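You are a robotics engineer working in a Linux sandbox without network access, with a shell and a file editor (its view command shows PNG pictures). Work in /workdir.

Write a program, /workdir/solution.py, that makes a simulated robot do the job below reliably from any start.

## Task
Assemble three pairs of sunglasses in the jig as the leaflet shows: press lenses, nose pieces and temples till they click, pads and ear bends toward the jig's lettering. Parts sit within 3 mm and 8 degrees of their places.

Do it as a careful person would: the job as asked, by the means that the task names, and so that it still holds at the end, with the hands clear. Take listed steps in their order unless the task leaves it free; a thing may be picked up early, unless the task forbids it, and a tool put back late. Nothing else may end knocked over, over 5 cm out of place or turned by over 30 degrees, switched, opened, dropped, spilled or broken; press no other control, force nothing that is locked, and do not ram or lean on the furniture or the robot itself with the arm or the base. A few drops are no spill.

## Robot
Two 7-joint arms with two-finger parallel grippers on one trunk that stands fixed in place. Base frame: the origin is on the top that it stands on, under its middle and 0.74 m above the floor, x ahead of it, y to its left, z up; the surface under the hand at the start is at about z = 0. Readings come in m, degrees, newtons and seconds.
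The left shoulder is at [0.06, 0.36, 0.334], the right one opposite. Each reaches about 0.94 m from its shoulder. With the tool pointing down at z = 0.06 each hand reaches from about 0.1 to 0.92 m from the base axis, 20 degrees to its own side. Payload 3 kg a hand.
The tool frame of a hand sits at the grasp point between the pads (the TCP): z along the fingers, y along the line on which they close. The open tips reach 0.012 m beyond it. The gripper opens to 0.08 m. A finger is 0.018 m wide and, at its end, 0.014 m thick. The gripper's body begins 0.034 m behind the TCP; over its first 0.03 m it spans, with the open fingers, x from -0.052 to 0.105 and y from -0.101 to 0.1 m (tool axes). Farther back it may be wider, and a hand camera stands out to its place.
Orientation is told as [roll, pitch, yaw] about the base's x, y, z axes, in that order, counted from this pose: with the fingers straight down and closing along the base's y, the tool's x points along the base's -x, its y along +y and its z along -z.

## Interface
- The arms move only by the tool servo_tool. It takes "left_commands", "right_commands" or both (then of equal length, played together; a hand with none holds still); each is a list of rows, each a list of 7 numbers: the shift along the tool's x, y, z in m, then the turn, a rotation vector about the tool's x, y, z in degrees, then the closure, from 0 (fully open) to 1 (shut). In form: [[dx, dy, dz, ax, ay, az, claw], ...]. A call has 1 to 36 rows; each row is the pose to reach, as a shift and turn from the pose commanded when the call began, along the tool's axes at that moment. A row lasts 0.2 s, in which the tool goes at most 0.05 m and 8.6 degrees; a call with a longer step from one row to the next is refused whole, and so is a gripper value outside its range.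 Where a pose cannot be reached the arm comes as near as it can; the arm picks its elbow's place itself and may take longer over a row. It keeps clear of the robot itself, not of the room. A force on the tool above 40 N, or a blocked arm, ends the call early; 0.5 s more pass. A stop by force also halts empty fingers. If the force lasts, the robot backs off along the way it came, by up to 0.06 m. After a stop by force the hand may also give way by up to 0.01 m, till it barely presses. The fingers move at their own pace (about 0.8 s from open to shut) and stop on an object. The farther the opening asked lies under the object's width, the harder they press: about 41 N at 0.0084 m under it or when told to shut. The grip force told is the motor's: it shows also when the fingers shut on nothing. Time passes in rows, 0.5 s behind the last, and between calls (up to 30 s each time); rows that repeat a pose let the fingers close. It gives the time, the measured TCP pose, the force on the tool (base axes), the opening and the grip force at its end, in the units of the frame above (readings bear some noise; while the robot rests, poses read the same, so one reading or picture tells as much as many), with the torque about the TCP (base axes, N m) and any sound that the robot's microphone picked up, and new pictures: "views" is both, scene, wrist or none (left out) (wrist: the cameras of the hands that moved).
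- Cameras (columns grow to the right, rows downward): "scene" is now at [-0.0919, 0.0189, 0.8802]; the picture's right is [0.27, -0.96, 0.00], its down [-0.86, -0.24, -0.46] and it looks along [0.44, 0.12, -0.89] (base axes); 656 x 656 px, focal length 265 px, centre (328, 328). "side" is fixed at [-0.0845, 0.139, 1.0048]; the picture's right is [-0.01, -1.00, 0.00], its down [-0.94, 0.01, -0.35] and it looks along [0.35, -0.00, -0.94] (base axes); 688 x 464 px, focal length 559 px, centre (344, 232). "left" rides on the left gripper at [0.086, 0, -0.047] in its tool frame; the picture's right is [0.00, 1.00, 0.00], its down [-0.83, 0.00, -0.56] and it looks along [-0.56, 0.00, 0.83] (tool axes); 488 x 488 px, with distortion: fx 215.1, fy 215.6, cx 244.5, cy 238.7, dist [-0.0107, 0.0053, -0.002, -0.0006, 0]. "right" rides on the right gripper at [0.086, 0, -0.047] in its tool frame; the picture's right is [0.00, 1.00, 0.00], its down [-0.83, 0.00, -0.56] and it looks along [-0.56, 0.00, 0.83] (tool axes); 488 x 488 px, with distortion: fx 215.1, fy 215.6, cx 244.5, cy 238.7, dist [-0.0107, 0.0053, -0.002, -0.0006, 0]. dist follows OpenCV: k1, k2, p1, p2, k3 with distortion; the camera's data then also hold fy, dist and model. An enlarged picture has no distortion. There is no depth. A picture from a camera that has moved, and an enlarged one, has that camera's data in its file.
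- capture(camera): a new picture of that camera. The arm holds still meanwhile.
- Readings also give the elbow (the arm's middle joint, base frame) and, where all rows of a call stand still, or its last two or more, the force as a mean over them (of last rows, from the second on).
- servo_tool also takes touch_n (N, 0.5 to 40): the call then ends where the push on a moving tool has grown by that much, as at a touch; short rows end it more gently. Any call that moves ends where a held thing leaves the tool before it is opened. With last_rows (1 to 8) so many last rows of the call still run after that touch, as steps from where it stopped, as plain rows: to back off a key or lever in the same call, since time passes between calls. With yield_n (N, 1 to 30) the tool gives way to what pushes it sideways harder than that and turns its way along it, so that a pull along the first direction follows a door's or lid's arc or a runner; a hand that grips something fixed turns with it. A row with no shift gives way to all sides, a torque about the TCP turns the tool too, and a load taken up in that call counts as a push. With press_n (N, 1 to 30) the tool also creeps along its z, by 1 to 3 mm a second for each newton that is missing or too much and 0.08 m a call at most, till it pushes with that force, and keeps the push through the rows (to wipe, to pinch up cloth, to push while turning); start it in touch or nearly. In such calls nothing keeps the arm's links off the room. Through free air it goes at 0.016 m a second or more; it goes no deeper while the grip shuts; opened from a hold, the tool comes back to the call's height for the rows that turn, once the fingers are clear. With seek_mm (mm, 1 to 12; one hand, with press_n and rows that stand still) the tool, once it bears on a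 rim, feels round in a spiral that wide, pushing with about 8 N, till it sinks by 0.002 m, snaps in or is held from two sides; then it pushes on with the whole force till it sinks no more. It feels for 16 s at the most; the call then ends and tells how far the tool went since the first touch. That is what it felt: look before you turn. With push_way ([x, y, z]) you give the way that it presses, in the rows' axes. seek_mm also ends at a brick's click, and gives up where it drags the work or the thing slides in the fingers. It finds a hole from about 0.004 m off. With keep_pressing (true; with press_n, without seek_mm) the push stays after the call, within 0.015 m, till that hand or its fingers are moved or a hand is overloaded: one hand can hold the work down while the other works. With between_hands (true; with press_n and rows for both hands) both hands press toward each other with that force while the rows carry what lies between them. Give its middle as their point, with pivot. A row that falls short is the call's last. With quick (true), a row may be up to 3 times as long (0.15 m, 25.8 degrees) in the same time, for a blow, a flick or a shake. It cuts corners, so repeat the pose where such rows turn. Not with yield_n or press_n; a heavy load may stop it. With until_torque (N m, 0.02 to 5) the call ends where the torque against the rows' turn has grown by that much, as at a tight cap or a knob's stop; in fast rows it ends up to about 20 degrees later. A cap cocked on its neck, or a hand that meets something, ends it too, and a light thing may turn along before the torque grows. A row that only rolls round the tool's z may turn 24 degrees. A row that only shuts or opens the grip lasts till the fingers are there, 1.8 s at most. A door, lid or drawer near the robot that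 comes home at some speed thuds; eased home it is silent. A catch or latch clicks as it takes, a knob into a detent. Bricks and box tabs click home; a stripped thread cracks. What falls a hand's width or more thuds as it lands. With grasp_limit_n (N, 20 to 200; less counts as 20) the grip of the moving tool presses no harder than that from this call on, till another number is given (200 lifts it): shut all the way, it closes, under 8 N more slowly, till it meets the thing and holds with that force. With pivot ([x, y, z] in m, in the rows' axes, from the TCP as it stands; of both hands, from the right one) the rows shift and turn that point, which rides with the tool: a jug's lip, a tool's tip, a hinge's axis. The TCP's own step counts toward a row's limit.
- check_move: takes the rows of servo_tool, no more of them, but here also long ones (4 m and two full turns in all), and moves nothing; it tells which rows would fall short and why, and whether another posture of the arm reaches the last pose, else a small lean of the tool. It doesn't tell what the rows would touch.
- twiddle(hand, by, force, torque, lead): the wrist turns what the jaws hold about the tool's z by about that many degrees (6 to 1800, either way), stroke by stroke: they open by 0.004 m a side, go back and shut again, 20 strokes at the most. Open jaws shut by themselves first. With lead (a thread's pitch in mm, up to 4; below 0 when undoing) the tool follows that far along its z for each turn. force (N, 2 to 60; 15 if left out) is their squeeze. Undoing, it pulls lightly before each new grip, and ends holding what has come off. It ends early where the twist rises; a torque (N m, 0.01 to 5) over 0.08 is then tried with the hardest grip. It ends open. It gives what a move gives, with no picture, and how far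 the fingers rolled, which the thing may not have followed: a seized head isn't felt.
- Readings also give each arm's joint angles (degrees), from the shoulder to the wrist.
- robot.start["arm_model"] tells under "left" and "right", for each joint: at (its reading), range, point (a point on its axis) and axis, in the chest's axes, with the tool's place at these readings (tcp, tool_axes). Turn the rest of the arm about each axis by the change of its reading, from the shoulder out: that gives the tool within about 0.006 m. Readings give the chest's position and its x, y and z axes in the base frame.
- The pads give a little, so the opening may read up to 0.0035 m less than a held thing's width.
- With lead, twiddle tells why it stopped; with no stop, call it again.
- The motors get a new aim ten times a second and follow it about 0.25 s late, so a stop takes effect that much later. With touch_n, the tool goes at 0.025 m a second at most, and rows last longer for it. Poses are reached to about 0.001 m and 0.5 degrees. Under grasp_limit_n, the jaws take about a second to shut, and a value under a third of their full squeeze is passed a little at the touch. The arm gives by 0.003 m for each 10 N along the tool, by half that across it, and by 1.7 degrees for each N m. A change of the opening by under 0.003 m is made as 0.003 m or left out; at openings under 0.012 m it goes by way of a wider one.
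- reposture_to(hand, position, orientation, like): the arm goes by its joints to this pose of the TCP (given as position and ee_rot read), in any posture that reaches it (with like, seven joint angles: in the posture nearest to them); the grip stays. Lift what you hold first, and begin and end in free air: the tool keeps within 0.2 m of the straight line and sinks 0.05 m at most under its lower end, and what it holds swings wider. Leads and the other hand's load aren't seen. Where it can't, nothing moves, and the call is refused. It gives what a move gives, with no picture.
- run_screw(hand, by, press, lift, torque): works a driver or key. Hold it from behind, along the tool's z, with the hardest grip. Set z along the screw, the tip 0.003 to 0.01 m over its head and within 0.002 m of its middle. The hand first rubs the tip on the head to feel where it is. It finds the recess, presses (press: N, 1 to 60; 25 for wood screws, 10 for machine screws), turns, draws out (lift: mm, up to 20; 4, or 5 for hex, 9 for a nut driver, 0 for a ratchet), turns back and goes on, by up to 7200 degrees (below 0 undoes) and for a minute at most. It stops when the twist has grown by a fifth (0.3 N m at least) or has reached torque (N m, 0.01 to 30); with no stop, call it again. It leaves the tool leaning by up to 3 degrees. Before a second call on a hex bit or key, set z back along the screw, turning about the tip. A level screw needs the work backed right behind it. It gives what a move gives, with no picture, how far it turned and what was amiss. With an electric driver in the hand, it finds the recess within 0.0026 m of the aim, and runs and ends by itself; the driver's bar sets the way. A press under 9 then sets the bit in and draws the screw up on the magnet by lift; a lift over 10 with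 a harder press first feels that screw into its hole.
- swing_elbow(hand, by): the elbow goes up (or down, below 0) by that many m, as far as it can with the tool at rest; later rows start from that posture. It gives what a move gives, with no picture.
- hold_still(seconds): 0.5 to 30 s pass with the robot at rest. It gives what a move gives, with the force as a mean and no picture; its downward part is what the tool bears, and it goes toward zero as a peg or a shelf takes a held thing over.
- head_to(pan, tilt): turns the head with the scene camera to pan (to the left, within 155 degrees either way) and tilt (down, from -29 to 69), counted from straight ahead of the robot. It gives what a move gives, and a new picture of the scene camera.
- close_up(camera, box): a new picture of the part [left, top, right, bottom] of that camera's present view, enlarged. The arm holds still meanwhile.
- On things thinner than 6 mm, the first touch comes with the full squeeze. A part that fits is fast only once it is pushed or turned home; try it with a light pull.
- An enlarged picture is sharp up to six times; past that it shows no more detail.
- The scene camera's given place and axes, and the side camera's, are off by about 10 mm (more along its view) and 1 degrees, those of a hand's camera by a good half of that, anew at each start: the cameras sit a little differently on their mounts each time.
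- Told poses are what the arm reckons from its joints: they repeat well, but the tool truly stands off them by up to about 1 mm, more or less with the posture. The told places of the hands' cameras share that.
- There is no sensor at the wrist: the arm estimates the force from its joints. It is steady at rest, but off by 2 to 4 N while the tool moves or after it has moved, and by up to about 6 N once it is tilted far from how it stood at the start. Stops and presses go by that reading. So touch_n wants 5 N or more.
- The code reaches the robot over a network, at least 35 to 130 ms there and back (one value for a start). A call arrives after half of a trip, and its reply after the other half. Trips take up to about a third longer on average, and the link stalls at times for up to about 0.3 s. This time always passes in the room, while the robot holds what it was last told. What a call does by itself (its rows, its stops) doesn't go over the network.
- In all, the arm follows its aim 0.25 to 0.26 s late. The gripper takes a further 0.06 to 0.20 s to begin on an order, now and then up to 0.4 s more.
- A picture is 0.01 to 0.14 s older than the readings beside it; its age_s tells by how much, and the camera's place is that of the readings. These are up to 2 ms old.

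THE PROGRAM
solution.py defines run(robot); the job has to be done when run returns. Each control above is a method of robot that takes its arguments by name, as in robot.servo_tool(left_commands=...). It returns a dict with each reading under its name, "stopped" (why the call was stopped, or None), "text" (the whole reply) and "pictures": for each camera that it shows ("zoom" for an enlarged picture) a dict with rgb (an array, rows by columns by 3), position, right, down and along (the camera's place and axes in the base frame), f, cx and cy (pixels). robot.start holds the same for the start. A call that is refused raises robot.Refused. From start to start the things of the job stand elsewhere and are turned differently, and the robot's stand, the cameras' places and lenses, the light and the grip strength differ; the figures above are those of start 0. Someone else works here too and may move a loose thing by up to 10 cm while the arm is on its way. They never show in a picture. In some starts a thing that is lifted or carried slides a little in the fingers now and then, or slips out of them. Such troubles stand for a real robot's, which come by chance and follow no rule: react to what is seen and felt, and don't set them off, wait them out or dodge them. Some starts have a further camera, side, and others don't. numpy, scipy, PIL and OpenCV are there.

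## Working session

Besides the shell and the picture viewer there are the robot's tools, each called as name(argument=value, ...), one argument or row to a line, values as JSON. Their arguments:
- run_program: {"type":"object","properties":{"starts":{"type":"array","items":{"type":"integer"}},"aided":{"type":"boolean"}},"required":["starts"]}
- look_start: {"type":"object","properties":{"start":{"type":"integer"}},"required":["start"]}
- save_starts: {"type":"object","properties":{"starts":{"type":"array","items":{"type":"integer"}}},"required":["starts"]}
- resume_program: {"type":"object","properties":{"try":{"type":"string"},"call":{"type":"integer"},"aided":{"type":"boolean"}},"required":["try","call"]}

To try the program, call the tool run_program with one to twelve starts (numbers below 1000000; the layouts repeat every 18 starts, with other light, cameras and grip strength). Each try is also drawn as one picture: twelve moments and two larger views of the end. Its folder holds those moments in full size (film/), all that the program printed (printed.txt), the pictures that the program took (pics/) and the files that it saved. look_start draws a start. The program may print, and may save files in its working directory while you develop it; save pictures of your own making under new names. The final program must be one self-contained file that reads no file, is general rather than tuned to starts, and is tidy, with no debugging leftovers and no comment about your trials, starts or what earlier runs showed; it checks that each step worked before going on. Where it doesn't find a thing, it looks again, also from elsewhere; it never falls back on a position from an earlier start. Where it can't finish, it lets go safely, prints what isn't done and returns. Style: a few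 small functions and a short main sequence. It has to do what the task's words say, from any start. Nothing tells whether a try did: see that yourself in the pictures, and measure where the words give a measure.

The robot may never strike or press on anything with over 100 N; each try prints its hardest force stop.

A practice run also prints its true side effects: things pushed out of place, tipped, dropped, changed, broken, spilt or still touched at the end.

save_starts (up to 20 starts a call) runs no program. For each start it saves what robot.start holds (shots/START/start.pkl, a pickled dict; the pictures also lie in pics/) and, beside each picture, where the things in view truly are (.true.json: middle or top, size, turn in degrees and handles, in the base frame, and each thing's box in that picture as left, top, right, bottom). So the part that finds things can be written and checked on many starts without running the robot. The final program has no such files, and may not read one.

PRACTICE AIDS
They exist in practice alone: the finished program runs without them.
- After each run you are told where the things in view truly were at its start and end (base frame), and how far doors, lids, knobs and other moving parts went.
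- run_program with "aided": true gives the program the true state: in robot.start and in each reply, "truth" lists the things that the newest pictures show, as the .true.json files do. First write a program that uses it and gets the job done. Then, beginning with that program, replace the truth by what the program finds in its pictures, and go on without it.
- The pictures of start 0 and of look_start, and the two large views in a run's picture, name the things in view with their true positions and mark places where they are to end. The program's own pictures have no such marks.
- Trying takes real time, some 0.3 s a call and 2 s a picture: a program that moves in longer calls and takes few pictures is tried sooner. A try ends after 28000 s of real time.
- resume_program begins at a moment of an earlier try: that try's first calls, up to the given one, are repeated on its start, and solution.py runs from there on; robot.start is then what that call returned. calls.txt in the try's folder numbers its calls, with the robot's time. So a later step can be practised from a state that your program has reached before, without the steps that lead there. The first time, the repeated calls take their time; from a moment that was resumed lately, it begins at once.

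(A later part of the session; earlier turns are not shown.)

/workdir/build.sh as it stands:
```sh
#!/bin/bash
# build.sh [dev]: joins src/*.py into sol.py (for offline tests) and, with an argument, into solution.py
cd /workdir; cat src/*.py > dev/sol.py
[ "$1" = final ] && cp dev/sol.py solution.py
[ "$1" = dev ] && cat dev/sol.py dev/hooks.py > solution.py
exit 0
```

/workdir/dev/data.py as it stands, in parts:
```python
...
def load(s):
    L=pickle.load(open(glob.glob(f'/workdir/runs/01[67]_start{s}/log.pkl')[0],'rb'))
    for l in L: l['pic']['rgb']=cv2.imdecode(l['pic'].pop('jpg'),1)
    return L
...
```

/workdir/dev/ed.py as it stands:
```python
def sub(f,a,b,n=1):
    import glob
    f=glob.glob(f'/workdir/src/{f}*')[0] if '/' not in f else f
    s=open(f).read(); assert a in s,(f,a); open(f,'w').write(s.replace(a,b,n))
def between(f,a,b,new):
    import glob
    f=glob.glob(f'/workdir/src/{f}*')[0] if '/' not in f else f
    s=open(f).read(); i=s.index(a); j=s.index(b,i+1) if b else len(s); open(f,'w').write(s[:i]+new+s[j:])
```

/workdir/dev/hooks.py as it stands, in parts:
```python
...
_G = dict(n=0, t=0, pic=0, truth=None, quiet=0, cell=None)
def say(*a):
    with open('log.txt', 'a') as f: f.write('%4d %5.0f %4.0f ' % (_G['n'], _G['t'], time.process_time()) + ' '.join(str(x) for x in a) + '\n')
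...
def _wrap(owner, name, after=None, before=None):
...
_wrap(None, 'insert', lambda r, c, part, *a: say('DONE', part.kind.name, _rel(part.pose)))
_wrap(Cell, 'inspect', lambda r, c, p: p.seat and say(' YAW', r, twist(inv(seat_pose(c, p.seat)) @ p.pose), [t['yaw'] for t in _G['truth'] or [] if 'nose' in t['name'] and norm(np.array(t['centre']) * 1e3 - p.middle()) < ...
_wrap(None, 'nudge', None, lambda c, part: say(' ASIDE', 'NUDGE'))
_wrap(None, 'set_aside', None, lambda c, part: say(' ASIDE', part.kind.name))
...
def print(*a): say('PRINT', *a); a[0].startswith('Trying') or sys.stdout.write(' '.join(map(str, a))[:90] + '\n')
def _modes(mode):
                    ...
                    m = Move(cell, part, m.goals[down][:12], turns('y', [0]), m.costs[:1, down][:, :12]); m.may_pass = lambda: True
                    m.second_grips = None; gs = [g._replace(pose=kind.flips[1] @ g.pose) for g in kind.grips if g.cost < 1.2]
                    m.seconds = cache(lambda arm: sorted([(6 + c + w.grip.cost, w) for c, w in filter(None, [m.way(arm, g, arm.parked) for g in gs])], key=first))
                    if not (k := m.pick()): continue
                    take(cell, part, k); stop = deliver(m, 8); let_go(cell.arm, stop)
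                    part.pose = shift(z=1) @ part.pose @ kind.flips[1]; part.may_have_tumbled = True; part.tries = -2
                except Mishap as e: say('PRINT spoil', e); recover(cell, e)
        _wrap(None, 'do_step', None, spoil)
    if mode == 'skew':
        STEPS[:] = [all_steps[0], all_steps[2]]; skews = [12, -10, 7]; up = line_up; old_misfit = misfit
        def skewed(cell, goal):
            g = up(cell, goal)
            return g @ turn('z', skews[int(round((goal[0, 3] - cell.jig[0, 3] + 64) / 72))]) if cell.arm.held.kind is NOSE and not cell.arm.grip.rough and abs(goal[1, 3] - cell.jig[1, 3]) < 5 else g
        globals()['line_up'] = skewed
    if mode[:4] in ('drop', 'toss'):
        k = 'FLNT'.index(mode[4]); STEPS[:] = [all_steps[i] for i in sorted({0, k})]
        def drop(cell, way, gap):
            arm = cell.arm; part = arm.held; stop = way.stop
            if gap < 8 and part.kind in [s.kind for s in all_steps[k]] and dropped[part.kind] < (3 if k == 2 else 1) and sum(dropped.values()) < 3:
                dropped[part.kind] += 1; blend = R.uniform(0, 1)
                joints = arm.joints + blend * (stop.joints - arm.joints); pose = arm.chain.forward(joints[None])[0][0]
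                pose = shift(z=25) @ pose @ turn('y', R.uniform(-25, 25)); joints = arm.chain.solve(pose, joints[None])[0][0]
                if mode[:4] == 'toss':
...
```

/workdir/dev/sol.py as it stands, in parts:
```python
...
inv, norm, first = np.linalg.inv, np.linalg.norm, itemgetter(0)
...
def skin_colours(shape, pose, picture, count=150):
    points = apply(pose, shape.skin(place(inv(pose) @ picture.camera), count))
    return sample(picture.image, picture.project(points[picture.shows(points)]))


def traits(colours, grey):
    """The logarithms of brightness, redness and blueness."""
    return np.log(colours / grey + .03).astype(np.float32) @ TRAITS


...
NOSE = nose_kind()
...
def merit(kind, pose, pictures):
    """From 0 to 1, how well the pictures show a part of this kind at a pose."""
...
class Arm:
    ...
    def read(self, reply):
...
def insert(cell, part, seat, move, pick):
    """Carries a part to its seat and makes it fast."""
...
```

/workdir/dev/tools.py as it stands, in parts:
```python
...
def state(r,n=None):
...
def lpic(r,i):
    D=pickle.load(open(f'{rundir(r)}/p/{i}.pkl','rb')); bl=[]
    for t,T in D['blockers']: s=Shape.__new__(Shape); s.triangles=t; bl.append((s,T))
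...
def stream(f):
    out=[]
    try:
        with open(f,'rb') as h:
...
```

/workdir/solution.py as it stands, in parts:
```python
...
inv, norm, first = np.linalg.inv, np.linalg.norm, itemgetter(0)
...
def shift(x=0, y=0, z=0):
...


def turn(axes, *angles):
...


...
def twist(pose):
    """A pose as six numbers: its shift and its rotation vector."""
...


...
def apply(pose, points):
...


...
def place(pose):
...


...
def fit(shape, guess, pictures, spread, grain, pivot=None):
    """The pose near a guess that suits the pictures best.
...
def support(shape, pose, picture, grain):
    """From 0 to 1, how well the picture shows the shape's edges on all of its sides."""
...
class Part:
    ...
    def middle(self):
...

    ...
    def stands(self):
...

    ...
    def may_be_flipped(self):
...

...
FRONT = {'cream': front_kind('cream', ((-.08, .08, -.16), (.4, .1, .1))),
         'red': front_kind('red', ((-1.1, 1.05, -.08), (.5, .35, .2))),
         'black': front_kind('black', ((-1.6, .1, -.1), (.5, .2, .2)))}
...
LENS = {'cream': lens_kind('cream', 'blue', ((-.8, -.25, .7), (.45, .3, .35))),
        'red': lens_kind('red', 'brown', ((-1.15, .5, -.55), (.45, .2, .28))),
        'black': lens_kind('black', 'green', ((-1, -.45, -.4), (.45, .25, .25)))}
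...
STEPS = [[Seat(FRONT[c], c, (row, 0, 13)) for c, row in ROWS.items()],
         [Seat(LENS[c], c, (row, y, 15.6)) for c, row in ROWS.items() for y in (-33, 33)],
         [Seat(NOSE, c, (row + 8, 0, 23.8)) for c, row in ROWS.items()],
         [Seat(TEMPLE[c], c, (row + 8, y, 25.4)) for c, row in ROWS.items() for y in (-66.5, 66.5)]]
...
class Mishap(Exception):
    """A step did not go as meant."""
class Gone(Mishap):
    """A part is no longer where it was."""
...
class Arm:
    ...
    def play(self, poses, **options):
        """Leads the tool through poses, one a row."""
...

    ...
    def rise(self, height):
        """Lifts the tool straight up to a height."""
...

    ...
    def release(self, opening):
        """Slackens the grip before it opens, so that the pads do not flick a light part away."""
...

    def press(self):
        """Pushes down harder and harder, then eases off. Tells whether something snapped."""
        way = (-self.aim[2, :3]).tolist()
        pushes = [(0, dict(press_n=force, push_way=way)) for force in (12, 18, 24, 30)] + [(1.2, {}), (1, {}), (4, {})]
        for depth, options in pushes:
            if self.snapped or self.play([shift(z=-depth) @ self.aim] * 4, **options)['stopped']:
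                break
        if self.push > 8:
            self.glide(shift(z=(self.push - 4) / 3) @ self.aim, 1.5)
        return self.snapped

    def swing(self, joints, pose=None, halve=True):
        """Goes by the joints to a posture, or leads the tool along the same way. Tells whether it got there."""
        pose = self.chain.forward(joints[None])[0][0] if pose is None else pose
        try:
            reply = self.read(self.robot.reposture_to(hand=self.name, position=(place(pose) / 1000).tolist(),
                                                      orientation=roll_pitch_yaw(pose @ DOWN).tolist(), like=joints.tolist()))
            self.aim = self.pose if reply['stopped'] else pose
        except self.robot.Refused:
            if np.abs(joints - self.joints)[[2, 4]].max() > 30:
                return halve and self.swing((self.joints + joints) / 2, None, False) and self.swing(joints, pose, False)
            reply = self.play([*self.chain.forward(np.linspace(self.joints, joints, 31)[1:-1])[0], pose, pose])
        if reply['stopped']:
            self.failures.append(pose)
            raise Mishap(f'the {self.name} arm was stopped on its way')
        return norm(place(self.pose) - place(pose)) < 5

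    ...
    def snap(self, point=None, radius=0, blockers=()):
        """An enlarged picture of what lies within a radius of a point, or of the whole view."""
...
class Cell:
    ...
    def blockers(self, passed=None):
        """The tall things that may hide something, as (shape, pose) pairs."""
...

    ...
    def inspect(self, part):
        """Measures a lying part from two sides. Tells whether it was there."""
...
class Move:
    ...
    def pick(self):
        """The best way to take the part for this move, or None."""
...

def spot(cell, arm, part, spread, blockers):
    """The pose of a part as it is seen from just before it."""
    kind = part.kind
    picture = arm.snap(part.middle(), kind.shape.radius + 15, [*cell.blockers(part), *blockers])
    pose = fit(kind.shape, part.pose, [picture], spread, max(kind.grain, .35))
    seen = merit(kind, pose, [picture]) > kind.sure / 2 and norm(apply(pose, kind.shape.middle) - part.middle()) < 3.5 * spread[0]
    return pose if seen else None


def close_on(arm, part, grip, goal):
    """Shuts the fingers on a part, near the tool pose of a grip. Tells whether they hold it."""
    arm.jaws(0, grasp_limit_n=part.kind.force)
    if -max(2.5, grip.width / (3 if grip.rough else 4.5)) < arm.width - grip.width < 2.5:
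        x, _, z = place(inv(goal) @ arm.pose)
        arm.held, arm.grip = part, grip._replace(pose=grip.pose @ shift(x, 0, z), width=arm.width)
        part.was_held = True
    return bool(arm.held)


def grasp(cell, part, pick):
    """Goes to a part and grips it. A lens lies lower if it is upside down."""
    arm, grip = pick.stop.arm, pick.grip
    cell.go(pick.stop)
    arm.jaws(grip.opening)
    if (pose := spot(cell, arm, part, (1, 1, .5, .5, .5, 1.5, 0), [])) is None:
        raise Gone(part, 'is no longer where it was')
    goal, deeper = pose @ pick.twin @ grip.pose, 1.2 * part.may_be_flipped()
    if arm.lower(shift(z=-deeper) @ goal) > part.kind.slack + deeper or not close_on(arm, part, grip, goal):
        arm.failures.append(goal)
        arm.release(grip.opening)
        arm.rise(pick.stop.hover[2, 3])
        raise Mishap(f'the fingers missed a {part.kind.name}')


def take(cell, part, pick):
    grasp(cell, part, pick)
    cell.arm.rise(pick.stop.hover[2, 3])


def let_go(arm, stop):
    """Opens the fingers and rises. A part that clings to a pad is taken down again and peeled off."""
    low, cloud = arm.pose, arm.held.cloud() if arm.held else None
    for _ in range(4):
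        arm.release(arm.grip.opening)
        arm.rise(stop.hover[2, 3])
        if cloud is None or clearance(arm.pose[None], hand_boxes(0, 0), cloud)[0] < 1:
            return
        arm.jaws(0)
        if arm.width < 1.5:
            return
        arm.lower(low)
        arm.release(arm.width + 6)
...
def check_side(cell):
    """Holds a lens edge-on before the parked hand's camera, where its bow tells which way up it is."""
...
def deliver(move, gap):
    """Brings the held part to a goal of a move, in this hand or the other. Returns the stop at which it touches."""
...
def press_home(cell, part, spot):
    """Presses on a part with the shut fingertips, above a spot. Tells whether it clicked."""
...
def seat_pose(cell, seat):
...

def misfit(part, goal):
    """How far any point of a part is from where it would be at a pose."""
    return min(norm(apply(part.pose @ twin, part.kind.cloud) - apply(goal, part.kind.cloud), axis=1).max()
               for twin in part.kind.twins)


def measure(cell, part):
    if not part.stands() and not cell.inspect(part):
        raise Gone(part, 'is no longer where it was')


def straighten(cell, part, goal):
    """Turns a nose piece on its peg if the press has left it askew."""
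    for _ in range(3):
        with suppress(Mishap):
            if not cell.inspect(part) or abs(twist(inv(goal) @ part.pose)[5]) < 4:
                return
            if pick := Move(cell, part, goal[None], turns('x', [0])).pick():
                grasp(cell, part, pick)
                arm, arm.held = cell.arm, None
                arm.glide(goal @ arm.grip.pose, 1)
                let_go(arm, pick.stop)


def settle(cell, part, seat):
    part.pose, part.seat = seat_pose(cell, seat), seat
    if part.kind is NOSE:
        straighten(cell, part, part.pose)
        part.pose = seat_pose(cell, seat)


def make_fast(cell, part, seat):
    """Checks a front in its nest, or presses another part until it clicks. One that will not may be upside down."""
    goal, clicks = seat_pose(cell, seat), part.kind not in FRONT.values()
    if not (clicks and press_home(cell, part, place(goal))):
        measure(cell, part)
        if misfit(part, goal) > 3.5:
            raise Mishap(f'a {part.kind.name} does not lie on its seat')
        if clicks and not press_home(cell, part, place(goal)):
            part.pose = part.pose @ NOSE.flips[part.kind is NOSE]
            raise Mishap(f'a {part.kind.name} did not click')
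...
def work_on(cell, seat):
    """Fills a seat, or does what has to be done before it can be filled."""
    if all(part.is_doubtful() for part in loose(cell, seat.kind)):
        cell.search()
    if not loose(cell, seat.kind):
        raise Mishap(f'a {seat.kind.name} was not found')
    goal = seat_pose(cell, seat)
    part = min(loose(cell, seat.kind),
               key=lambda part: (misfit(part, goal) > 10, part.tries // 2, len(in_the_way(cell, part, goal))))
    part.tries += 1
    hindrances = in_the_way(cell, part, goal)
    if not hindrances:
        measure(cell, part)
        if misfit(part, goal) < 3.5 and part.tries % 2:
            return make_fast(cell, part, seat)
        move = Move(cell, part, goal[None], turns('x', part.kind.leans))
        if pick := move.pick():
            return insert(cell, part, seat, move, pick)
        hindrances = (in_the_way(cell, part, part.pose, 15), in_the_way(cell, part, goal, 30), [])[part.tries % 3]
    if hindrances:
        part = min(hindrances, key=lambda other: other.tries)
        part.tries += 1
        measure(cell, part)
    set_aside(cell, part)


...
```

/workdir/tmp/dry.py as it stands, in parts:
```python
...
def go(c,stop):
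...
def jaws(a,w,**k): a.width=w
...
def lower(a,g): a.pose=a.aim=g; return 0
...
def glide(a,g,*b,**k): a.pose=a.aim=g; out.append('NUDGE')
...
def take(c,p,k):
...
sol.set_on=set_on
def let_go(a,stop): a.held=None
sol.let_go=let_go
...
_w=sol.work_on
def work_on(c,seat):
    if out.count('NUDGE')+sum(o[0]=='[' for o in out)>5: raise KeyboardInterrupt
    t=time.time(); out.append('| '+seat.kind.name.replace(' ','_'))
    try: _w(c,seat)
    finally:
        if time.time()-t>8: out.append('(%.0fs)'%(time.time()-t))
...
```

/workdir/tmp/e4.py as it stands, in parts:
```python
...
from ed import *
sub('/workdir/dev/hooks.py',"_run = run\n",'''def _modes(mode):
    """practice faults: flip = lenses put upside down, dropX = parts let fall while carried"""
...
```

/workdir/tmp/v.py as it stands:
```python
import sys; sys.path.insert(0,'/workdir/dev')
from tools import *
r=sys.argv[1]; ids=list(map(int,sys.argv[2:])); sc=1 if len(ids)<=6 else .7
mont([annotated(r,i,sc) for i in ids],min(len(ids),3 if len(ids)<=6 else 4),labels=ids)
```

```bash
cd /workdir && sed -n 395,446p runs/035_start36/log.txt | cut -c1-200; sed -n 338,358p runs/035_start36/log.txt | cut -c1-200; sed -n 583,607p runs/035_start36/log.txt | cut -c1-200
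```

```text
 268   515  143  HOLD nose piece [ 0.5  0.  -0.2  0.1 -0.3 -0.5]
 269   517  143    . servo r  [293.2  19.   78.9] [   0   -2 -151] F [ 0 -2  2] w19.2   
 270   519  143    . servo r {'touch_n': 8} [293.1  19.4  49.6] [   0   -2 -151] F [ 0 -2  2] w19.2   
 271   523  143    . servo r {'touch_n': 6} [293.1  19.6  34.2] [   0   -2 -151] F [0 0 3] w19.2   STOP l changed by as much as was asked; the commanded pose now lies on the row's line, as far along a
 271   523  143  GAP nose piece 0.5
 272   525  143    . servo r  [293.2  19.6  34.1] [   0   -2 -151] F [0 0 3] w21.1   
 273   526  143    . servo r  [293.2  19.6  34.1] [   0   -2 -151] F [0 0 3] w30.1   
 274   528  143    . servo r  [292.9  19.1  79. ] [   0   -2 -151] F [-1  0  1] w30.1   
 275   530  143    . servo r  [292.9  19.2  78.8] [   0   -2 -151] F [-1  0  1] w0.0   
 276   531  143    . repos r  [300.6  18.7  85.5] [   0    0 -151] F [-1  1  2] w0.0 q[  55   13    2  147   -2   21 -150]  
 277   532  143    . servo r  [300.6  18.8  85.5] [   0    0 -151] F [0 1 1] w0.0   
 278   535  143    . servo r {'touch_n': 8} [300.7  19.6  56.7] [   0    0 -151] F [-2 -1  1] w0.0   
 279   538  143    . servo r {'touch_n': 6} [301.   19.4  42.7] [   0    0 -151] F [ 1 -2  2] w0.0   STOP l changed by as much as was asked; the commanded pose now lies on the row's line, as far along
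 280   540  143    . servo r {'press_n': 12} [301.9  19.9  42.5] [   0    0 -151] F [ 1 -6 12] w0.0   
 281   541  143    . servo r {'press_n': 18} [301.9  19.9  42.4] [   0    0 -151] F [ 0 -8 17] w0.0   
 282   542  143    . servo r {'press_n': 24} [302.   20.   42.4] [   0    0 -151] F [-1 -9 22] w0.0   
 283   544  143    . servo r {'press_n': 30} [301.7  19.6  41.2] [   0    0 -151] F [ -3 -11  28] w0.0  heard: snap 
 284   546  143    . servo r  [301.6  19.6  41.2] [   0    0 -151] F [ 2 -4  6] w0.0   
 285   548  143    . servo r  [300.9  19.1  83.5] [   0    0 -151] F [0 2 1] w0.0   
 285   548  143  PRESSED nose piece True
 286   550  143    . repos r  [269.5  -8.5 148.2] [   0    0 -135] F [0 1 2] w0.0 q[  54   -3    5  155    0   28 -166]  
 287   550  143    pic 84 r
 288   553  144    . repos r  [424.1 -60.2 324. ] [  0   0 150] F [-1  1  1] w0.0 q[  36  -12    4  134    0   59 -111]  
 289   555  144    . repos r  [ 467.1 -212.7  526.6] [ 0  0 75] F [0 1 1] w0.0 q[ 19 -22   1 113   0  89 -55]  
 290   557  144    . repos r  [ 349.8 -359.6  699.7] [0 0 0] F [ 0 -1  1] w0.0 q[  0 -31   0  92   0 119   0]  
 291   558  144    . repos l  [472.7 219.4 522.2] [0 0 0] F [-1 -2  0] w31.9 q[ 18 -21   1 113   0  88  19]  
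 292   560  144    . repos l  [435.   70.5 315.5] [0 0 0] F [-1  0  2] w31.9 q[ 36 -12   1 134   0  57  38]  
 293   562  144    . repos l  [284.   22.2 137.5] [0 0 0] F [-2  0  1] w31.9 q[ 44  -2  13 155   1  26  56]  
 294   562  144    pic 85 l
 294   562  147   sight nose piece [84, 85] 0.45 0.45 0.45 0.45 0.44 0.44 0.44 0.44 0.44 0.44 0.44 0.43 0.43 0.27 0.21 0.18 0.18 0.18 0.18 0.17 0.17 0.16 0.15 0.13 0.10 0.09 [-64.3   0.3  23.9][ 0.2  
 294   562  147  YAW True [-0.3  0.3  0.1  0.2  0.1 12.8] [-78.0]
 294   562  147  plan nose piece left cost 0.0 open 30 pick [-72.6  -3.1  33.1][ 0.1  0.1 -4.8]
 295   566  147    . repos l  [292.8  16.5  73.1] [ 0  0 -5] F [ 0 -1  2] w31.9 q[ 55  11   1 153   0  16  51]  
 296   567  147    . servo l  [292.8  16.7  73. ] [ 0  0 -5] F [ 0 -1  2] w29.1   
 297   567  147    pic 86 l
 297   567  147   fit nose piece [86] [-64.1   0.5  24. ][-0.2 -0.2 12.6] d [ 0.2  0.1  0.2 -0.3 -0.2 -0.2] sup 0.61
 298   568  147    . servo l  [292.7  16.7  73. ] [ 0  0 -5] F [ 0 -1  1] w29.1   
 299   570  147    . servo l {'touch_n': 8} [292.5  17.   50.9] [ 0  0 -5] F [ 0 -1  1] w29.1   
 300   574  147    . servo l {'touch_n': 6} [292.7  16.5  33.8] [ 0  0 -5] F [0 0 0] w29.1   
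 301   576  147    . servo l {'grasp_limit_n': 22} [292.7  16.5  33.7] [ 0  0 -5] F [0 1 3] w19.2   
 302   578  147    . servo l  [291.2  17.5  33.5] [  0   0 -17] F [-2 -1  2] w20.8   
 303   580  147    . servo l  [292.2  17.6  33.7] [  0   0 -18] F [-1 -5  3] w21.4   
 304   581  147    . servo l  [292.4  17.8  33.6] [  0   0 -18] F [ 1 -2  3] w30.4   
 305   583  147    . servo l  [292.7  18.4  72.6] [  0   0 -18] F [-1 -1 -1] w30.4   
 306   584  147    . repos l  [332.9  20.6 161.9] [0 0 0] F [-2  0  0] w30.4 q[ 49  -1   2 150   0  32  51]  
 307   584  147    pic 87 l
 308   586  147    . repos l  [425.8  19.8 137.1] [ 0 17  0] F [-1  0  0] w30.4 q[ 40  16   0 127  14  51  30]  
 309   586  147    pic 88 l
 309   586  151   sight nose piece [87, 88] 0.38 0.38 0.38 0.38 0.38 0.38 0.38 0.38 0.37 0.37 0.37 0.37 0.37 0.28 0.24 0.23 0.22 0.22 0.20 0.20 0.20 0.19 0.14 0.12 0.12 0.08 [-63.5   0.6  23.7][-0.3  
 309   586  151  YAW True [ 0.5  0.6 -0.1 -0.4  0.3 13.8] [-78.0]
 309   586  151  plan nose piece left cost 0.0 open 30 pick [-71.7  -2.8  32.9][-0.4  0.2 -3.8]
 310   591  151    . repos l  [292.7  16.5  72.6] [ 0  0 -4] F [ 0 -2  1] w30.4 q[ 55  12   1 153   1  16  51]  
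 232   451  127 WORK nose piece cream (-64, 0, 23.8)
 233   456  128    . repos l  [562.7 -15.7 169.9] [  0 -15   0] F [-1 -1  1] w0.0 q[ 40  21  -3 119 -17  29  52]  
 234   456  128    pic 73 l
 235   457  128    . repos l  [470.7 -15.  112.2] [  0 -15   0] F [-1 -1  2] w0.0 q[ 49  20  -7 132 -26  18  67]  
 236   457  128    pic 74 l
 236   457  131   sight nose piece [73, 74] 0.45 0.45 0.44 0.44 0.44 0.44 0.44 0.44 0.44 0.44 0.44 0.44 0.25 0.24 0.22 0.17 0.16 0.14 0.13 0.10 0.10 0.09 0.09 0.09 0.03 0.02 [144.5 -40.    3.3][   0.4
 236   457  132  plan nose piece None
 236   457  132  ASIDE nose piece
 236   457  136  plan nose piece left cost 3.6 open 31 rough pick [144.1 -33.7  14.4][  0. -12. -10.]
 237   467  136    . repos l  [509.2 -14.4  54.8] [  0 -12 -10] F [-2  0  0] w0.0 q[ 45  31  -5 125 -14  14  44]  
 238   468  136    . servo l  [509.3 -14.1  54.5] [  0 -12 -10] F [-2  0  0] w31.9   
 239   468  136    pic 75 l
 239   468  136   fit nose piece [75] [144.2 -40.1   4.8][   0.7   -0.1 -128.1] d [ 0.4 -0.2  0.1  0.3 -0.5  0.4] sup 0.61
 239   468  136 PRINT Trying again: a nose piece is no longer where it was.
 240   470  136    . servo l  [509.2 -14.1  74.2] [  0 -12 -10] F [ 1 -2  0] w31.9   
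 241   471  136    . repos l  [520.6 -55.2 197.4] [ 1 -8 -3] F [-1 -1  1] w31.9 q[ 44  19  -2 115  -8  41  45]  
 242   473  136    . repos l  [482.6 -79.8 339.2] [0 0 0] F [-2 -2  0] w31.9 q[ 45  10   2 104  -1  65  46]  
 243   473  136    pic 76 l
 243   473  138   sight nose piece [76] 0.38 0.35 0.33 0.33 0.32 0.31 0.23 0.21 0.18 0.17 0.13 0.13 0.12 0.12 0.11 0.11 0.10 0.08 0.08 0.08 0.08 0.07 0.04 0.04 0.04 0.04 0.04 0.04 0.04 0.03 0.03 0.03 
 243   473  138 SEARCHED missing []
 243   473  138 WORK nose piece cream (-64, 0, 23.8)
 412   766  172 WORK nose piece black (80, 0, 23.8)
 413   767  172    . repos r  [564.6 -16.9 156.2] [  0 -15   0] F [-1 -2  0] w29.8 q[ 37  20  -3 123 -18  25  51]  
 414   767  172    pic 109 r
 415   770  172    . repos r  [473.5 -15.9  99.4] [  0 -15   0] F [ 0 -3  2] w29.8 q[ 47  20  -8 136 -28  15  66]  
 416   770  172    pic 110 r
 416   770  175   sight nose piece [109, 110] 0.42 0.41 0.41 0.40 0.40 0.40 0.40 0.40 0.40 0.39 0.39 0.29 0.25 0.24 0.18 0.17 0.16 0.13 0.11 0.10 0.10 0.10 0.09 0.09 0.09 0.03 [144.  -40.6   5.3][   0
 416   770  176  plan nose piece None
 416   770  176  ASIDE nose piece
 416   770  180  plan nose piece right cost 3.6 open 31 rough pick [143.6 -34.3  14.4][  0. -12. -10.]
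 417   779  180    . repos r  [507.8 -14.7  54.2] [  0 -12 -10] F [ 0 -1  2] w29.8 q[ 44  29  -6 127 -22  16  69]  
 418   780  180    . servo r  [507.8 -14.7  54.2] [  0 -12 -10] F [ 0 -1  2] w32.5   
 419   780  180    pic 111 r
 419   780  180   fit nose piece [111] [144.2 -40.2   4.8][   1.1    0.8 -127.6] d [-0.4 -0.1 -0.   0.2  0.2  0.5] sup 0.62
 419   780  180 PRINT Trying again: a nose piece is no longer where it was.
 420   782  180    . servo r  [507.7 -14.4  74.3] [  0 -12 -10] F [ 0 -1  2] w32.5   
 421   784  180    . repos r  [467.9 -13.8 324.9] [0 0 0] F [ 1 -1  0] w32.5 q[ 37  -2   3 122   0  60  40]  
 422   784  180    pic 112 r
 422   784  183   sight nose piece [112] 0.38 0.36 0.35 0.35 0.33 0.32 0.30 0.17 0.16 0.14 0.14 0.12 0.12 0.10 0.10 0.08 0.08 0.07 0.07 0.06 0.05 0.05 0.05 0.05 0.05 0.05 0.05 0.05 0.05 0.05 0.04 0.04
 423   788  183    . repos r  [569.4 -15.1 153.2] [  0 -15   0] F [ 0 -3  1] w32.5 q[ 36  22  -2 122 -19  26  51]  
 424   788  183    pic 113 r
 425   790  183    . repos r  [477.6 -14.4  96. ] [  0 -15   0] F [ 1 -2  2] w32.5 q[ 46  21  -7 135 -29  15  67]  
 426   790  183    pic 114 r
 426   790  186   sight nose piece [113, 114] 0.46 0.46 0.46 0.46 0.45 0.45 0.45 0.45 0.45 0.45 0.45 0.32 0.27 0.26 0.17 0.16 0.14 0.11 0.10 0.10 0.09 0.09 0.04 0.03 0.02 0.02 [144.4 -40.4   4.5][   0
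 426   790  186 SEARCHED missing []
 426   790  186 WORK nose piece black (80, 0, 23.8)
```

```bash
cd /workdir && cat > tmp/nose_stats.py <<'E'
import glob,re,pickle,numpy as np,os
rows=[]
for f in sorted(glob.glob('runs/*/log.txt')):
    L=open(f).read().split('\n'); d=os.path.dirname(f)
    pics=sorted(glob.glob(d+'/p/*.pkl'),key=lambda s:int(s.split('/')[-1][:-4]))
    if not pics or '035' in d: continue
    ends=[]
    for p in pics[::-1][:25]:
        try: t=pickle.load(open(p,'rb')).get('truth') or []
        except Exception: t=[]
        ends+=[x for x in t if 'nose' in x['name']]
    for i,l in enumerate(L):
        if 'PRESSED nose piece True' in l:
            j=i
            while j>0 and "'touch_n': 6" not in L[j]: j-=1
            seg=[x for x in L[j:i] if '. servo' in x]
            def num(x): 
                g=re.findall(r'\[([^\]]*)\]',x); return [np.array(list(map(float,k.split()))) for k in g[:3]]
            S=[num(x) for x in seg]; k=next((n for n,x in enumerate(seg) if 'snap' in x),None)
            if k is None: continue
            p0,p1=S[0][0],S[k][0]
            e=[x for x in ends if np.linalg.norm(np.array(x['centre'][:2])*1e3-p0[:2]+(5,0))<8 and x['centre'][2]>.022]
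            if e: rows.append((abs((e[0]['yaw']+90+90)%180-90),d[5:],(e[0]['yaw']+90+90)%180-90,S[0][1],(p1-p0)[:2].round(1),S[k][2],k))
for r in sorted(rows,key=lambda r:-r[0]): print(*r[1:])
E
python tmp/nose_stats.py | awk 'NR<=22 || NR%4==0' ; python tmp/nose_stats.py | wc -l
```

```text
033_start49 -10.0 [ 0.  0. 18.] [0.9 1.8] [-3. -8. 23.] 3
030_start44 6.0 [ 0.  0. 20.] [ 0.5 -0.8] [-6.  8. 32.] 4
025_start25 3.0 [ 0.  0. 20.] [-0.3 -0.1] [-3.  4. 23.] 3
024_start20 2.0 [ 0.  0. 19.] [-0.1 -0.5] [-3. -2. 10.] 1
024_start22 2.0 [ 0.  0. 19.] [-0.3 -0.2] [-6.  7. 25.] 3
030_start43 -2.0 [ 0.  0. 15.] [ 0.1 -0.3] [-5.  4. 24.] 3
030_start44 2.0 [  0.   0. -16.] [ 0.6 -0.5] [-3. -2. 23.] 3
030_start52 2.0 [   0.    0. -164.] [0.6 0.1] [-3.  1. 12.] 1
033_start41 -2.0 [  0.   0. 162.] [-0.2 -0.1] [0. 0. 0.] 1
033_start47 -2.0 [  0.   0. -18.] [ 0.  -0.3] [-4. -2. 12.] 1
033_start55 -2.0 [  0.   0. 162.] [0.2 0.3] [ -3. -11.  29.] 4
024_start20 1.0 [   0.    0. -163.] [0.3 0.5] [-2. -2. 17.] 2
024_start21 -1.0 [   0.    0. -165.] [0. 0.] [-6. -5. 24.] 3
024_start22 1.0 [ 0.  0. 16.] [-0.2 -0.1] [-2.  0. 12.] 1
024_start35 -1.0 [  0.   0. -17.] [0.  0.1] [-4.  0.  9.] 1
025_start12 -1.0 [  0.   0. 162.] [-0.1 -0.2] [-4. -5. 24.] 3
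025_start24 -1.0 [  0.   0. 163.] [-0.1  0.6] [ -5. -10.  31.] 5
025_start24 -1.0 [  0.   0. -18.] [0. 0.] [-10.   6.  29.] 4
025_start35 -1.0 [  0.   0. -18.] [0. 0.] [-8. -3. 19.] 2
030_start47 1.0 [  0.   0. 165.] [-0.1 -0.4] [-3.  5. 18.] 2
030_start47 -1.0 [  0.   0. -17.] [0.1 0.1] [-6. 10. 30.] 4
030_start52 -1.0 [   0.    0. -164.] [ 0.1 -0.5] [-1. -2.  0.] 1
033_start55 -1.0 [ 0.  0. 15.] [-0.2 -0.3] [-6.  8. 25.] 3
025_start12 0.0 [ 0.  0. 17.] [ 0.1 -0.2] [-4. -4. 16.] 2
033_start47 0.0 [   0.    0. -164.] [-0.3 -0.3] [-8.  8. 30.] 4
33
```

```bash
cd /workdir && for r in 033_start49 030_start44; do grep -n -B12 "PRESSED nose piece True" runs/$r/log.txt | grep -E "press_n|touch_n': 6|repos|PRESSED|--" | cut -c1-150; done
```

```text
915- 680  1250  210    . repos r  [301.5 220.8  86.1] [  0   0 -17] F [-1  0  0] w0.0 q[ 68  34   0 109   0  37  84]  
918- 683  1257  210    . servo r {'touch_n': 6} [302.  220.7  42.5] [  0   0 -17] F [-2  0  2] w0.0   STOP l changed by as much as was asked; the comm
919- 684  1258  210    . servo r {'press_n': 12} [302.1 220.9  42.3] [  0   0 -17] F [-4 -5 12] w0.0   
920- 685  1260  210    . servo r {'press_n': 18} [302.2 221.1  42.2] [  0   0 -17] F [-5 -8 18] w0.0   
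921- 686  1261  210    . servo r {'press_n': 24} [302.1 220.9  41.5] [  0   0 -17] F [ -6 -11  24] w0.0  heard: snap 
925: 689  1266  210  PRESSED nose piece True
--
961- 714  1308  215    . repos r  [374.  220.2  85.5] [ 0  0 18] F [-2  0 -1] w0.0 q[ 61  38   1 102   0  40  44]  
964- 717  1315  215    . servo r {'touch_n': 6} [374.5 220.6  42.6] [ 0  0 18] F [-1 -2  0] w0.0   STOP l changed by as much as was asked; the command
965- 718  1316  215    . servo r {'press_n': 12} [375.5 222.7  42.3] [ 0  0 18] F [ 0 -2 12] w0.0   
966- 719  1318  215    . servo r {'press_n': 18} [375.5 222.7  42.2] [ 0  0 18] F [-2 -5 18] w0.0   
967- 720  1319  215    . servo r {'press_n': 24} [375.4 222.4  41.4] [ 0  0 18] F [-3 -8 23] w0.0  heard: snap 
971: 723  1324  215  PRESSED nose piece True
--
1046- 778  1427  229    . repos l  [445.2 220.8  85.9] [  0   0 163] F [-1  0  0] w0.0 q[  17    8    2  154   -1   17 -177]  
1049- 781  1434  229    . servo l {'touch_n': 6} [445.2 220.4  43.3] [  0   0 163] F [1 0 2] w0.0   STOP l changed by as much as was asked; the comman
1050- 782  1435  229    . servo l {'press_n': 12} [445.7 220.2  42.9] [  0   0 163] F [-3  2 13] w0.0   
1051- 783  1437  229    . servo l {'press_n': 18} [445.8 220.1  42.6] [  0   0 163] F [-3  1 18] w0.0   
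1052- 784  1438  229    . servo l {'press_n': 24} [445.2 220.3  41.7] [  0   0 163] F [-7  3 25] w0.0  heard: snap 
1055: 786  1442  229  PRESSED nose piece True
641- 460   890  229    . repos r  [444.3 -80.8  84.7] [  0   0 -16] F [-2  4  3] w0.0 q[ 36  16   0 142   0  22  52]  
644- 463   897  229    . servo r {'touch_n': 6} [444.7 -80.5  42.4] [  0   0 -16] F [1 3 4] w0.0   STOP l changed by as much as was asked; the command
645- 464   898  229    . servo r {'press_n': 12} [445.5 -80.6  42.1] [  0   0 -16] F [ 0  1 12] w0.0   
646- 465   899  229    . servo r {'press_n': 18} [445.5 -80.7  42.1] [  0   0 -16] F [-1  0 18] w0.0   
647- 466   901  229    . servo r {'press_n': 24} [445.3 -81.   40.9] [  0   0 -16] F [-3 -2 23] w0.0  heard: snap 
650: 468   904  229  PRESSED nose piece True
--
1068- 778  1498  325    . repos l  [372.4 -81.4  85.7] [ 0  0 20] F [ 0  0 -1] w0.0 q[ 55  23   0 129   0  28  75]  
1071- 781  1505  325    . servo l {'touch_n': 6} [372.6 -81.4  43.1] [ 0  0 20] F [0 0 2] w0.0   STOP l changed by as much as was asked; the commanded
1072- 782  1506  325    . servo l {'press_n': 12} [373.1 -82.4  43. ] [ 0  0 20] F [ 0  0 12] w0.0   
1073- 783  1508  325    . servo l {'press_n': 18} [373.1 -82.5  42.9] [ 0  0 20] F [-2  3 17] w0.0   
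1074- 784  1509  325    . servo l {'press_n': 24} [373.2 -82.6  42.7] [ 0  0 20] F [-4  5 24] w0.0   
1075- 785  1510  325    . servo l {'press_n': 30} [373.1 -82.2  42. ] [ 0  0 20] F [-6  8 32] w0.0  heard: snap 
1079: 788  1515  325  PRESSED nose piece True
```

```bash
cd /workdir && python tmp/v.py 035_start36 73 75 111 && cat > tmp/w8.py <<'E'
import sys; sys.path.insert(0,'/workdir/tmp')
from why import *
r='035_start36'
for name,ids,guess,T,a in stream(r,'fits.pkl'):
    if name=='nose piece' and len(ids)==1 and ids[0] in (75,111,86) :
        P=lpic(r,ids[0]); col=skin_colours(NOSE.shape,T,P); print(ids,len(col),np.median(col,0),np.median(traits(col,P.grey),0).round(2).tolist(),P.grey,merit(NOSE,T,[P]))
E
python tmp/w8.py
```

```text
Traceback (most recent call last):
  File "/workdir/tmp/w8.py", line 4, in <module>
    for name,ids,guess,T,a in stream(r,'fits.pkl'):
                              ~~~~~~^^^^^^^^^^^^^^
TypeError: stream() takes 1 positional argument but 2 were given
```

View /workdir/tmp/a.png

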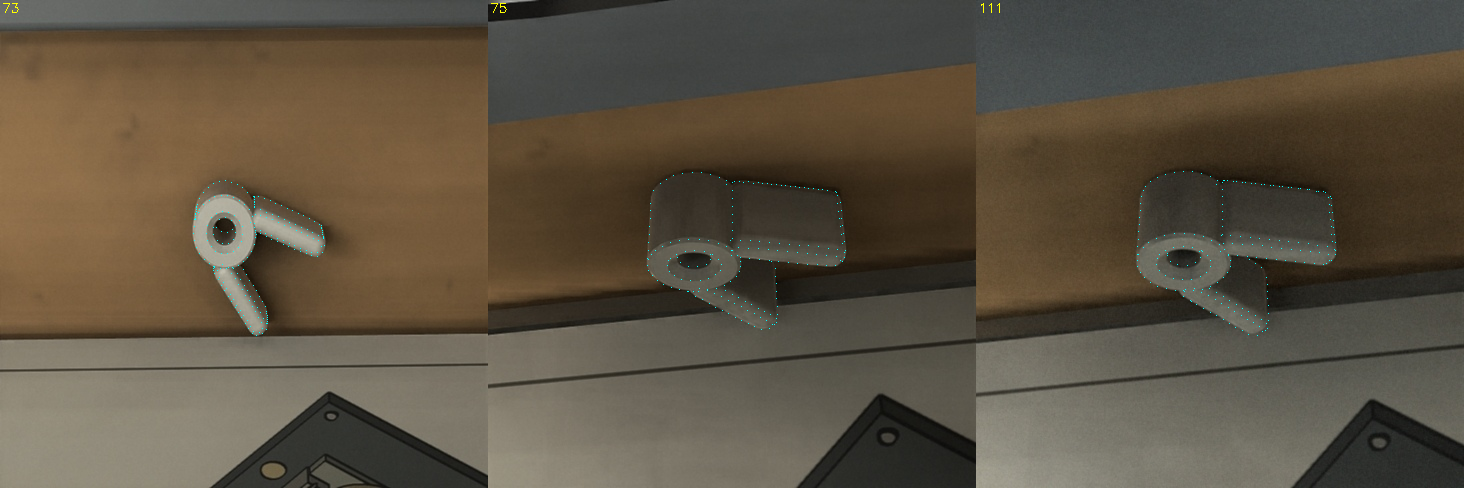

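```bash
cd /workdir && python - <<'E'
import sys; sys.path.insert(0,'dev')
from ed import *
between('50','    def press(self):','    def swing(','''    def press(self):
        """Pushes down harder and harder, then eases off. Tells whether something snapped.

        The arm gives sideways as it pushes. Bare fingertips are led back, or they would drag the part round."""
        way, start = (-self.aim[2, :3]).tolist(), self.pose
        pushes = [(0, dict(press_n=force, push_way=way)) for force in range(6, 31, 4)] + [(1.2, {}), (1, {}), (4, {})]
        for depth, options in pushes:
            x, y, _ = place(start - self.pose) * (self.held is None)
            if self.snapped or self.play([shift(x, y, -depth) @ self.aim] * 4, **options)['stopped']:
                break
        if self.push > 8:
            self.glide(shift(z=(self.push - 4) / 3) @ self.aim, 1.5)
        return self.snapped

''')
between('80','def spot(cell','def close_on(','''def spot(cell, arm, part, spread, blockers):
    """The pose of a part as it is seen from just before it, or None. In the hand's shadow its edges have to do."""
    kind, grain = part.kind, max(part.kind.grain, .35)
    picture = arm.snap(part.middle(), kind.shape.radius + 15, [*cell.blockers(part), *blockers])
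    pose = fit(kind.shape, part.pose, [picture], spread, grain)
    mark = max(merit(kind, pose, [picture]), support(kind.shape, pose, picture, grain) / 3.5)
    return pose if mark > kind.sure / 2 and norm(apply(pose, kind.shape.middle) - part.middle()) < 3.5 * spread[0] else None


''')
between('80','def grasp(cell, part, pick):','def let_go(','''def take(cell, part, pick):
    """Grips a part and lifts it. A lens lies lower if it is upside down."""
    arm, grip = pick.stop.arm, pick.grip
    cell.go(pick.stop)
    arm.jaws(grip.opening)
    if (pose := spot(cell, arm, part, (1, 1, .5, .5, .5, 1.5, 0), [])) is None:
        raise Gone(part, 'is no longer where it was')
    goal, deeper = pose @ pick.twin @ grip.pose, 1.2 * part.may_be_flipped()
    if arm.lower(shift(z=-deeper) @ goal) > part.kind.slack + deeper or not close_on(arm, part, grip, goal):
        arm.failures.append(goal)
        arm.release(grip.opening)
    arm.rise(pick.stop.hover[2, 3])
    if not arm.held:
        raise Mishap(f'the fingers missed a {part.kind.name}')


''')
between('80','def misfit(part, goal):','def work_on(','''def misfit(part, goal):
    """How far any point of a part is from where it would be at a pose."""
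    return min(norm(apply(part.pose @ twin, part.kind.cloud) - apply(goal, part.kind.cloud), axis=1).max()
               for twin in part.kind.twins)


def lies_at(part, goal):
    """Tells whether a part lies on its seat. Nothing but its placing sets which way a nose piece points."""
    return misfit(part, goal) < 3.5 and (part.kind is not NOSE or abs(twist(inv(goal) @ part.pose)[5]) < 4.5)


def measure(cell, part):
    if not part.stands() and not cell.inspect(part):
        raise Gone(part, 'is no longer where it was')


def make_fast(cell, part, seat):
    """Checks a front in its nest, or presses another part until it clicks. One that will not may be upside down."""
    goal = seat_pose(cell, seat)
    if not (part.kind in LENS.values() and press_home(cell, part, place(goal))):
        measure(cell, part)
        if not lies_at(part, goal):
            raise Mishap(f'a {part.kind.name} does not lie on its seat')
        if part.kind not in FRONT.values() and not any(press_home(cell, part, place(goal)) for _ in range(2)):
            part.pose = part.pose @ NOSE.flips[part.kind is NOSE]
            raise Mishap(f'a {part.kind.name} did not click')
    part.pose, part.seat = goal, seat


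def insert(cell, part, seat, move, pick):
    """Carries a part to its seat and makes it fast."""
    take(cell, part, pick)
    if part.may_be_flipped():
        check_side(cell)
    stop, arm = deliver(move, part.kind.gap), cell.arm
    if part.stands() and not arm.press():
        arm.rise(stop.hover[2, 3])
        raise Mishap(f'a {part.kind.name} did not click')
    let_go(arm, stop)
    if arm.snapped and part.kind not in FRONT.values():
        part.pose, part.seat = seat_pose(cell, seat), seat
    else:
        make_fast(cell, part, seat)


''')
sub('80','if misfit(part, goal) < 3.5 and part.tries % 2:','if lies_at(part, goal) and part.tries % 2:')
h='/workdir/dev/hooks.py'
between(h,"_wrap(Cell, 'inspect',","_wrap(None, 'nudge',",'''_wrap(None, 'lies_at', lambda r, p, goal: misfit(p, goal) < 10 and say(' YAW', p.kind.name, r, twist(inv(goal) @ p.pose), '%.1f' % misfit(p, goal), [t['yaw'] for t in _G['truth'] or [] if norm(np.array(t['centre']) * 1e3 - p.middle()) < 8]))
''')
between(h,"    if mode == 'skew':","    if mode[:4] in ('drop', 'toss'):","    if mode == 'nose': STEPS[:] = [all_steps[0], all_steps[2]]\n")
E
cat > tmp/modes.txt <<'E'
37 dropT
39 dropT
40 tossL
44 tossF
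45 tossF
42 dropN
E
./build.sh dev; python -c "
import ast;ast.parse(open('solution.py').read())"; sed -n 1,30p tmp/dry.py
```

```text
import sys; sys.path.insert(0,'/workdir/dev'); sys.path.insert(0,'/workdir/tmp')
from tools import *
from why import first_state
R={}
for d in sorted(glob.glob('runs/02[45]_*')+glob.glob('runs/030_*')):
    if glob.glob(d+'/s/*.pkl'): R[int(d.split('start')[1])%18]=d.split('/')[1]
out=[]
def go(c,stop):
    if c.arm and stop.arm is not c.arm: c.arm.joints,c.arm.pose,c.arm.aim=c.arm.parked,c.arm.parking,c.arm.parking
    c.arm=stop.arm
    if not find_route(c.room(stop.arm),stop.joints): out.append('NOROUTE'); stop.arm.failures.append(stop.pose); raise Mishap('no way')
    a=stop.arm; a.joints,a.pose,a.aim=stop.joints,stop.hover,stop.hover
    if a.held: a.held.pose=a.pose@inv(a.grip.pose)
Cell.go=go; Cell.park=lambda c,a:None; Cell.search=lambda *a:None
def jaws(a,w,**k): a.width=w
Arm.jaws=jaws; Arm.rise=lambda *a:None
def lower(a,g): a.pose=a.aim=g; return 0
Arm.lower=lower
def glide(a,g,*b,**k): a.pose=a.aim=g; out.append('NUDGE')
Arm.glide=glide; Arm.press=lambda a:True
sol.measure=lambda *a:None
def take(c,p,k):
    c.go(k.stop); a=c.arm; a.held,a.grip,a.width=p,k.grip,k.grip.width; p.pose=a.pose@inv(k.grip.pose)
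    out.append('%s%s%.1f'%(a.name[0].upper(),'r' if k.grip.rough else '',k.grip.cost))
sol.take=take
def set_on(c,way,gap):
    c.go(way.stop); c.arm.held.pose=way.goal; c.arm.snapped=True
    if gap==8: 
        p=c.arm.held; out.append('aside:%s->%s'%(p.kind.name,p.middle().round().astype(int)[:2]))
        p.pose=min(p.kind.rests,key=lambda r:angle(r[2,:3],p.pose[2,:3])) if False else p.pose
```

```bash
cd /workdir && cat > tmp/t9.py <<'E'
import sys; sys.path.insert(0,'/workdir/tmp')
from why import *
r='035_start36'; c=state(r,542); a=c.arms[0]
calls=[]
def play(poses,**k): calls.append((place(poses[0]-a.aim).round(2).tolist(),k)); a.pose=shift(.1,.2)@a.pose; return dict(stopped=None)
a.play=play; a.snapped=False; a.push=0; a.press(); print(calls[:2],calls[-1])
p=[p for p in c.parts if p.kind is NOSE][0]; print(lies_at(p,p.pose@turn('z',3)),lies_at(p,p.pose@turn('z',6)))
P=lpic(r,75); a.snap=lambda *x:P; p.pose=c.jig@shift(144.2,-40.1,4.8)@turn('z',-128); print(spot(c,a,p,(1,1,.5,.5,.5,1.5,0),[]) is not None)
E
python tmp/t9.py; python - <<'E'
import ast,builtins
t=ast.parse(open('/workdir/solution.py').read())
names={n.id for n in ast.walk(t) if isinstance(n,ast.Name) and isinstance(n.ctx,ast.Store)}|{n.name for n in ast.walk(t) if isinstance(n,(ast.FunctionDef,ast.ClassDef))}|{a.arg for n in ast.walk(t) if isinstance(n,ast.arguments) for a in n.args+n.kwonlyargs+[x for x in (n.vararg,n.kwarg) if x]}|{(a.asname or a.name) for n in ast.walk(t) if isinstance(n,(ast.Import,ast.ImportFrom)) for a in n.names}|{n.name for n in ast.walk(t) if isinstance(n,ast.ExceptHandler)}
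print({n.id for n in ast.walk(t) if isinstance(n,ast.Name)}-names-set(dir(builtins)))
E
python -c "
import runpy; runpy.run_path('solution.py')"
```

```text
[([0.0, 0.0, 0.0], {'press_n': 6, 'push_way': [1.2246467991473532e-16, -0.0, 1.0]}), ([-0.1, -0.2, 0.0], {'press_n': 10, 'push_way': [1.2246467991473532e-16, -0.0, 1.0]})] ([-0.9, -1.8, -4.0], {})
True False
True
set()
```

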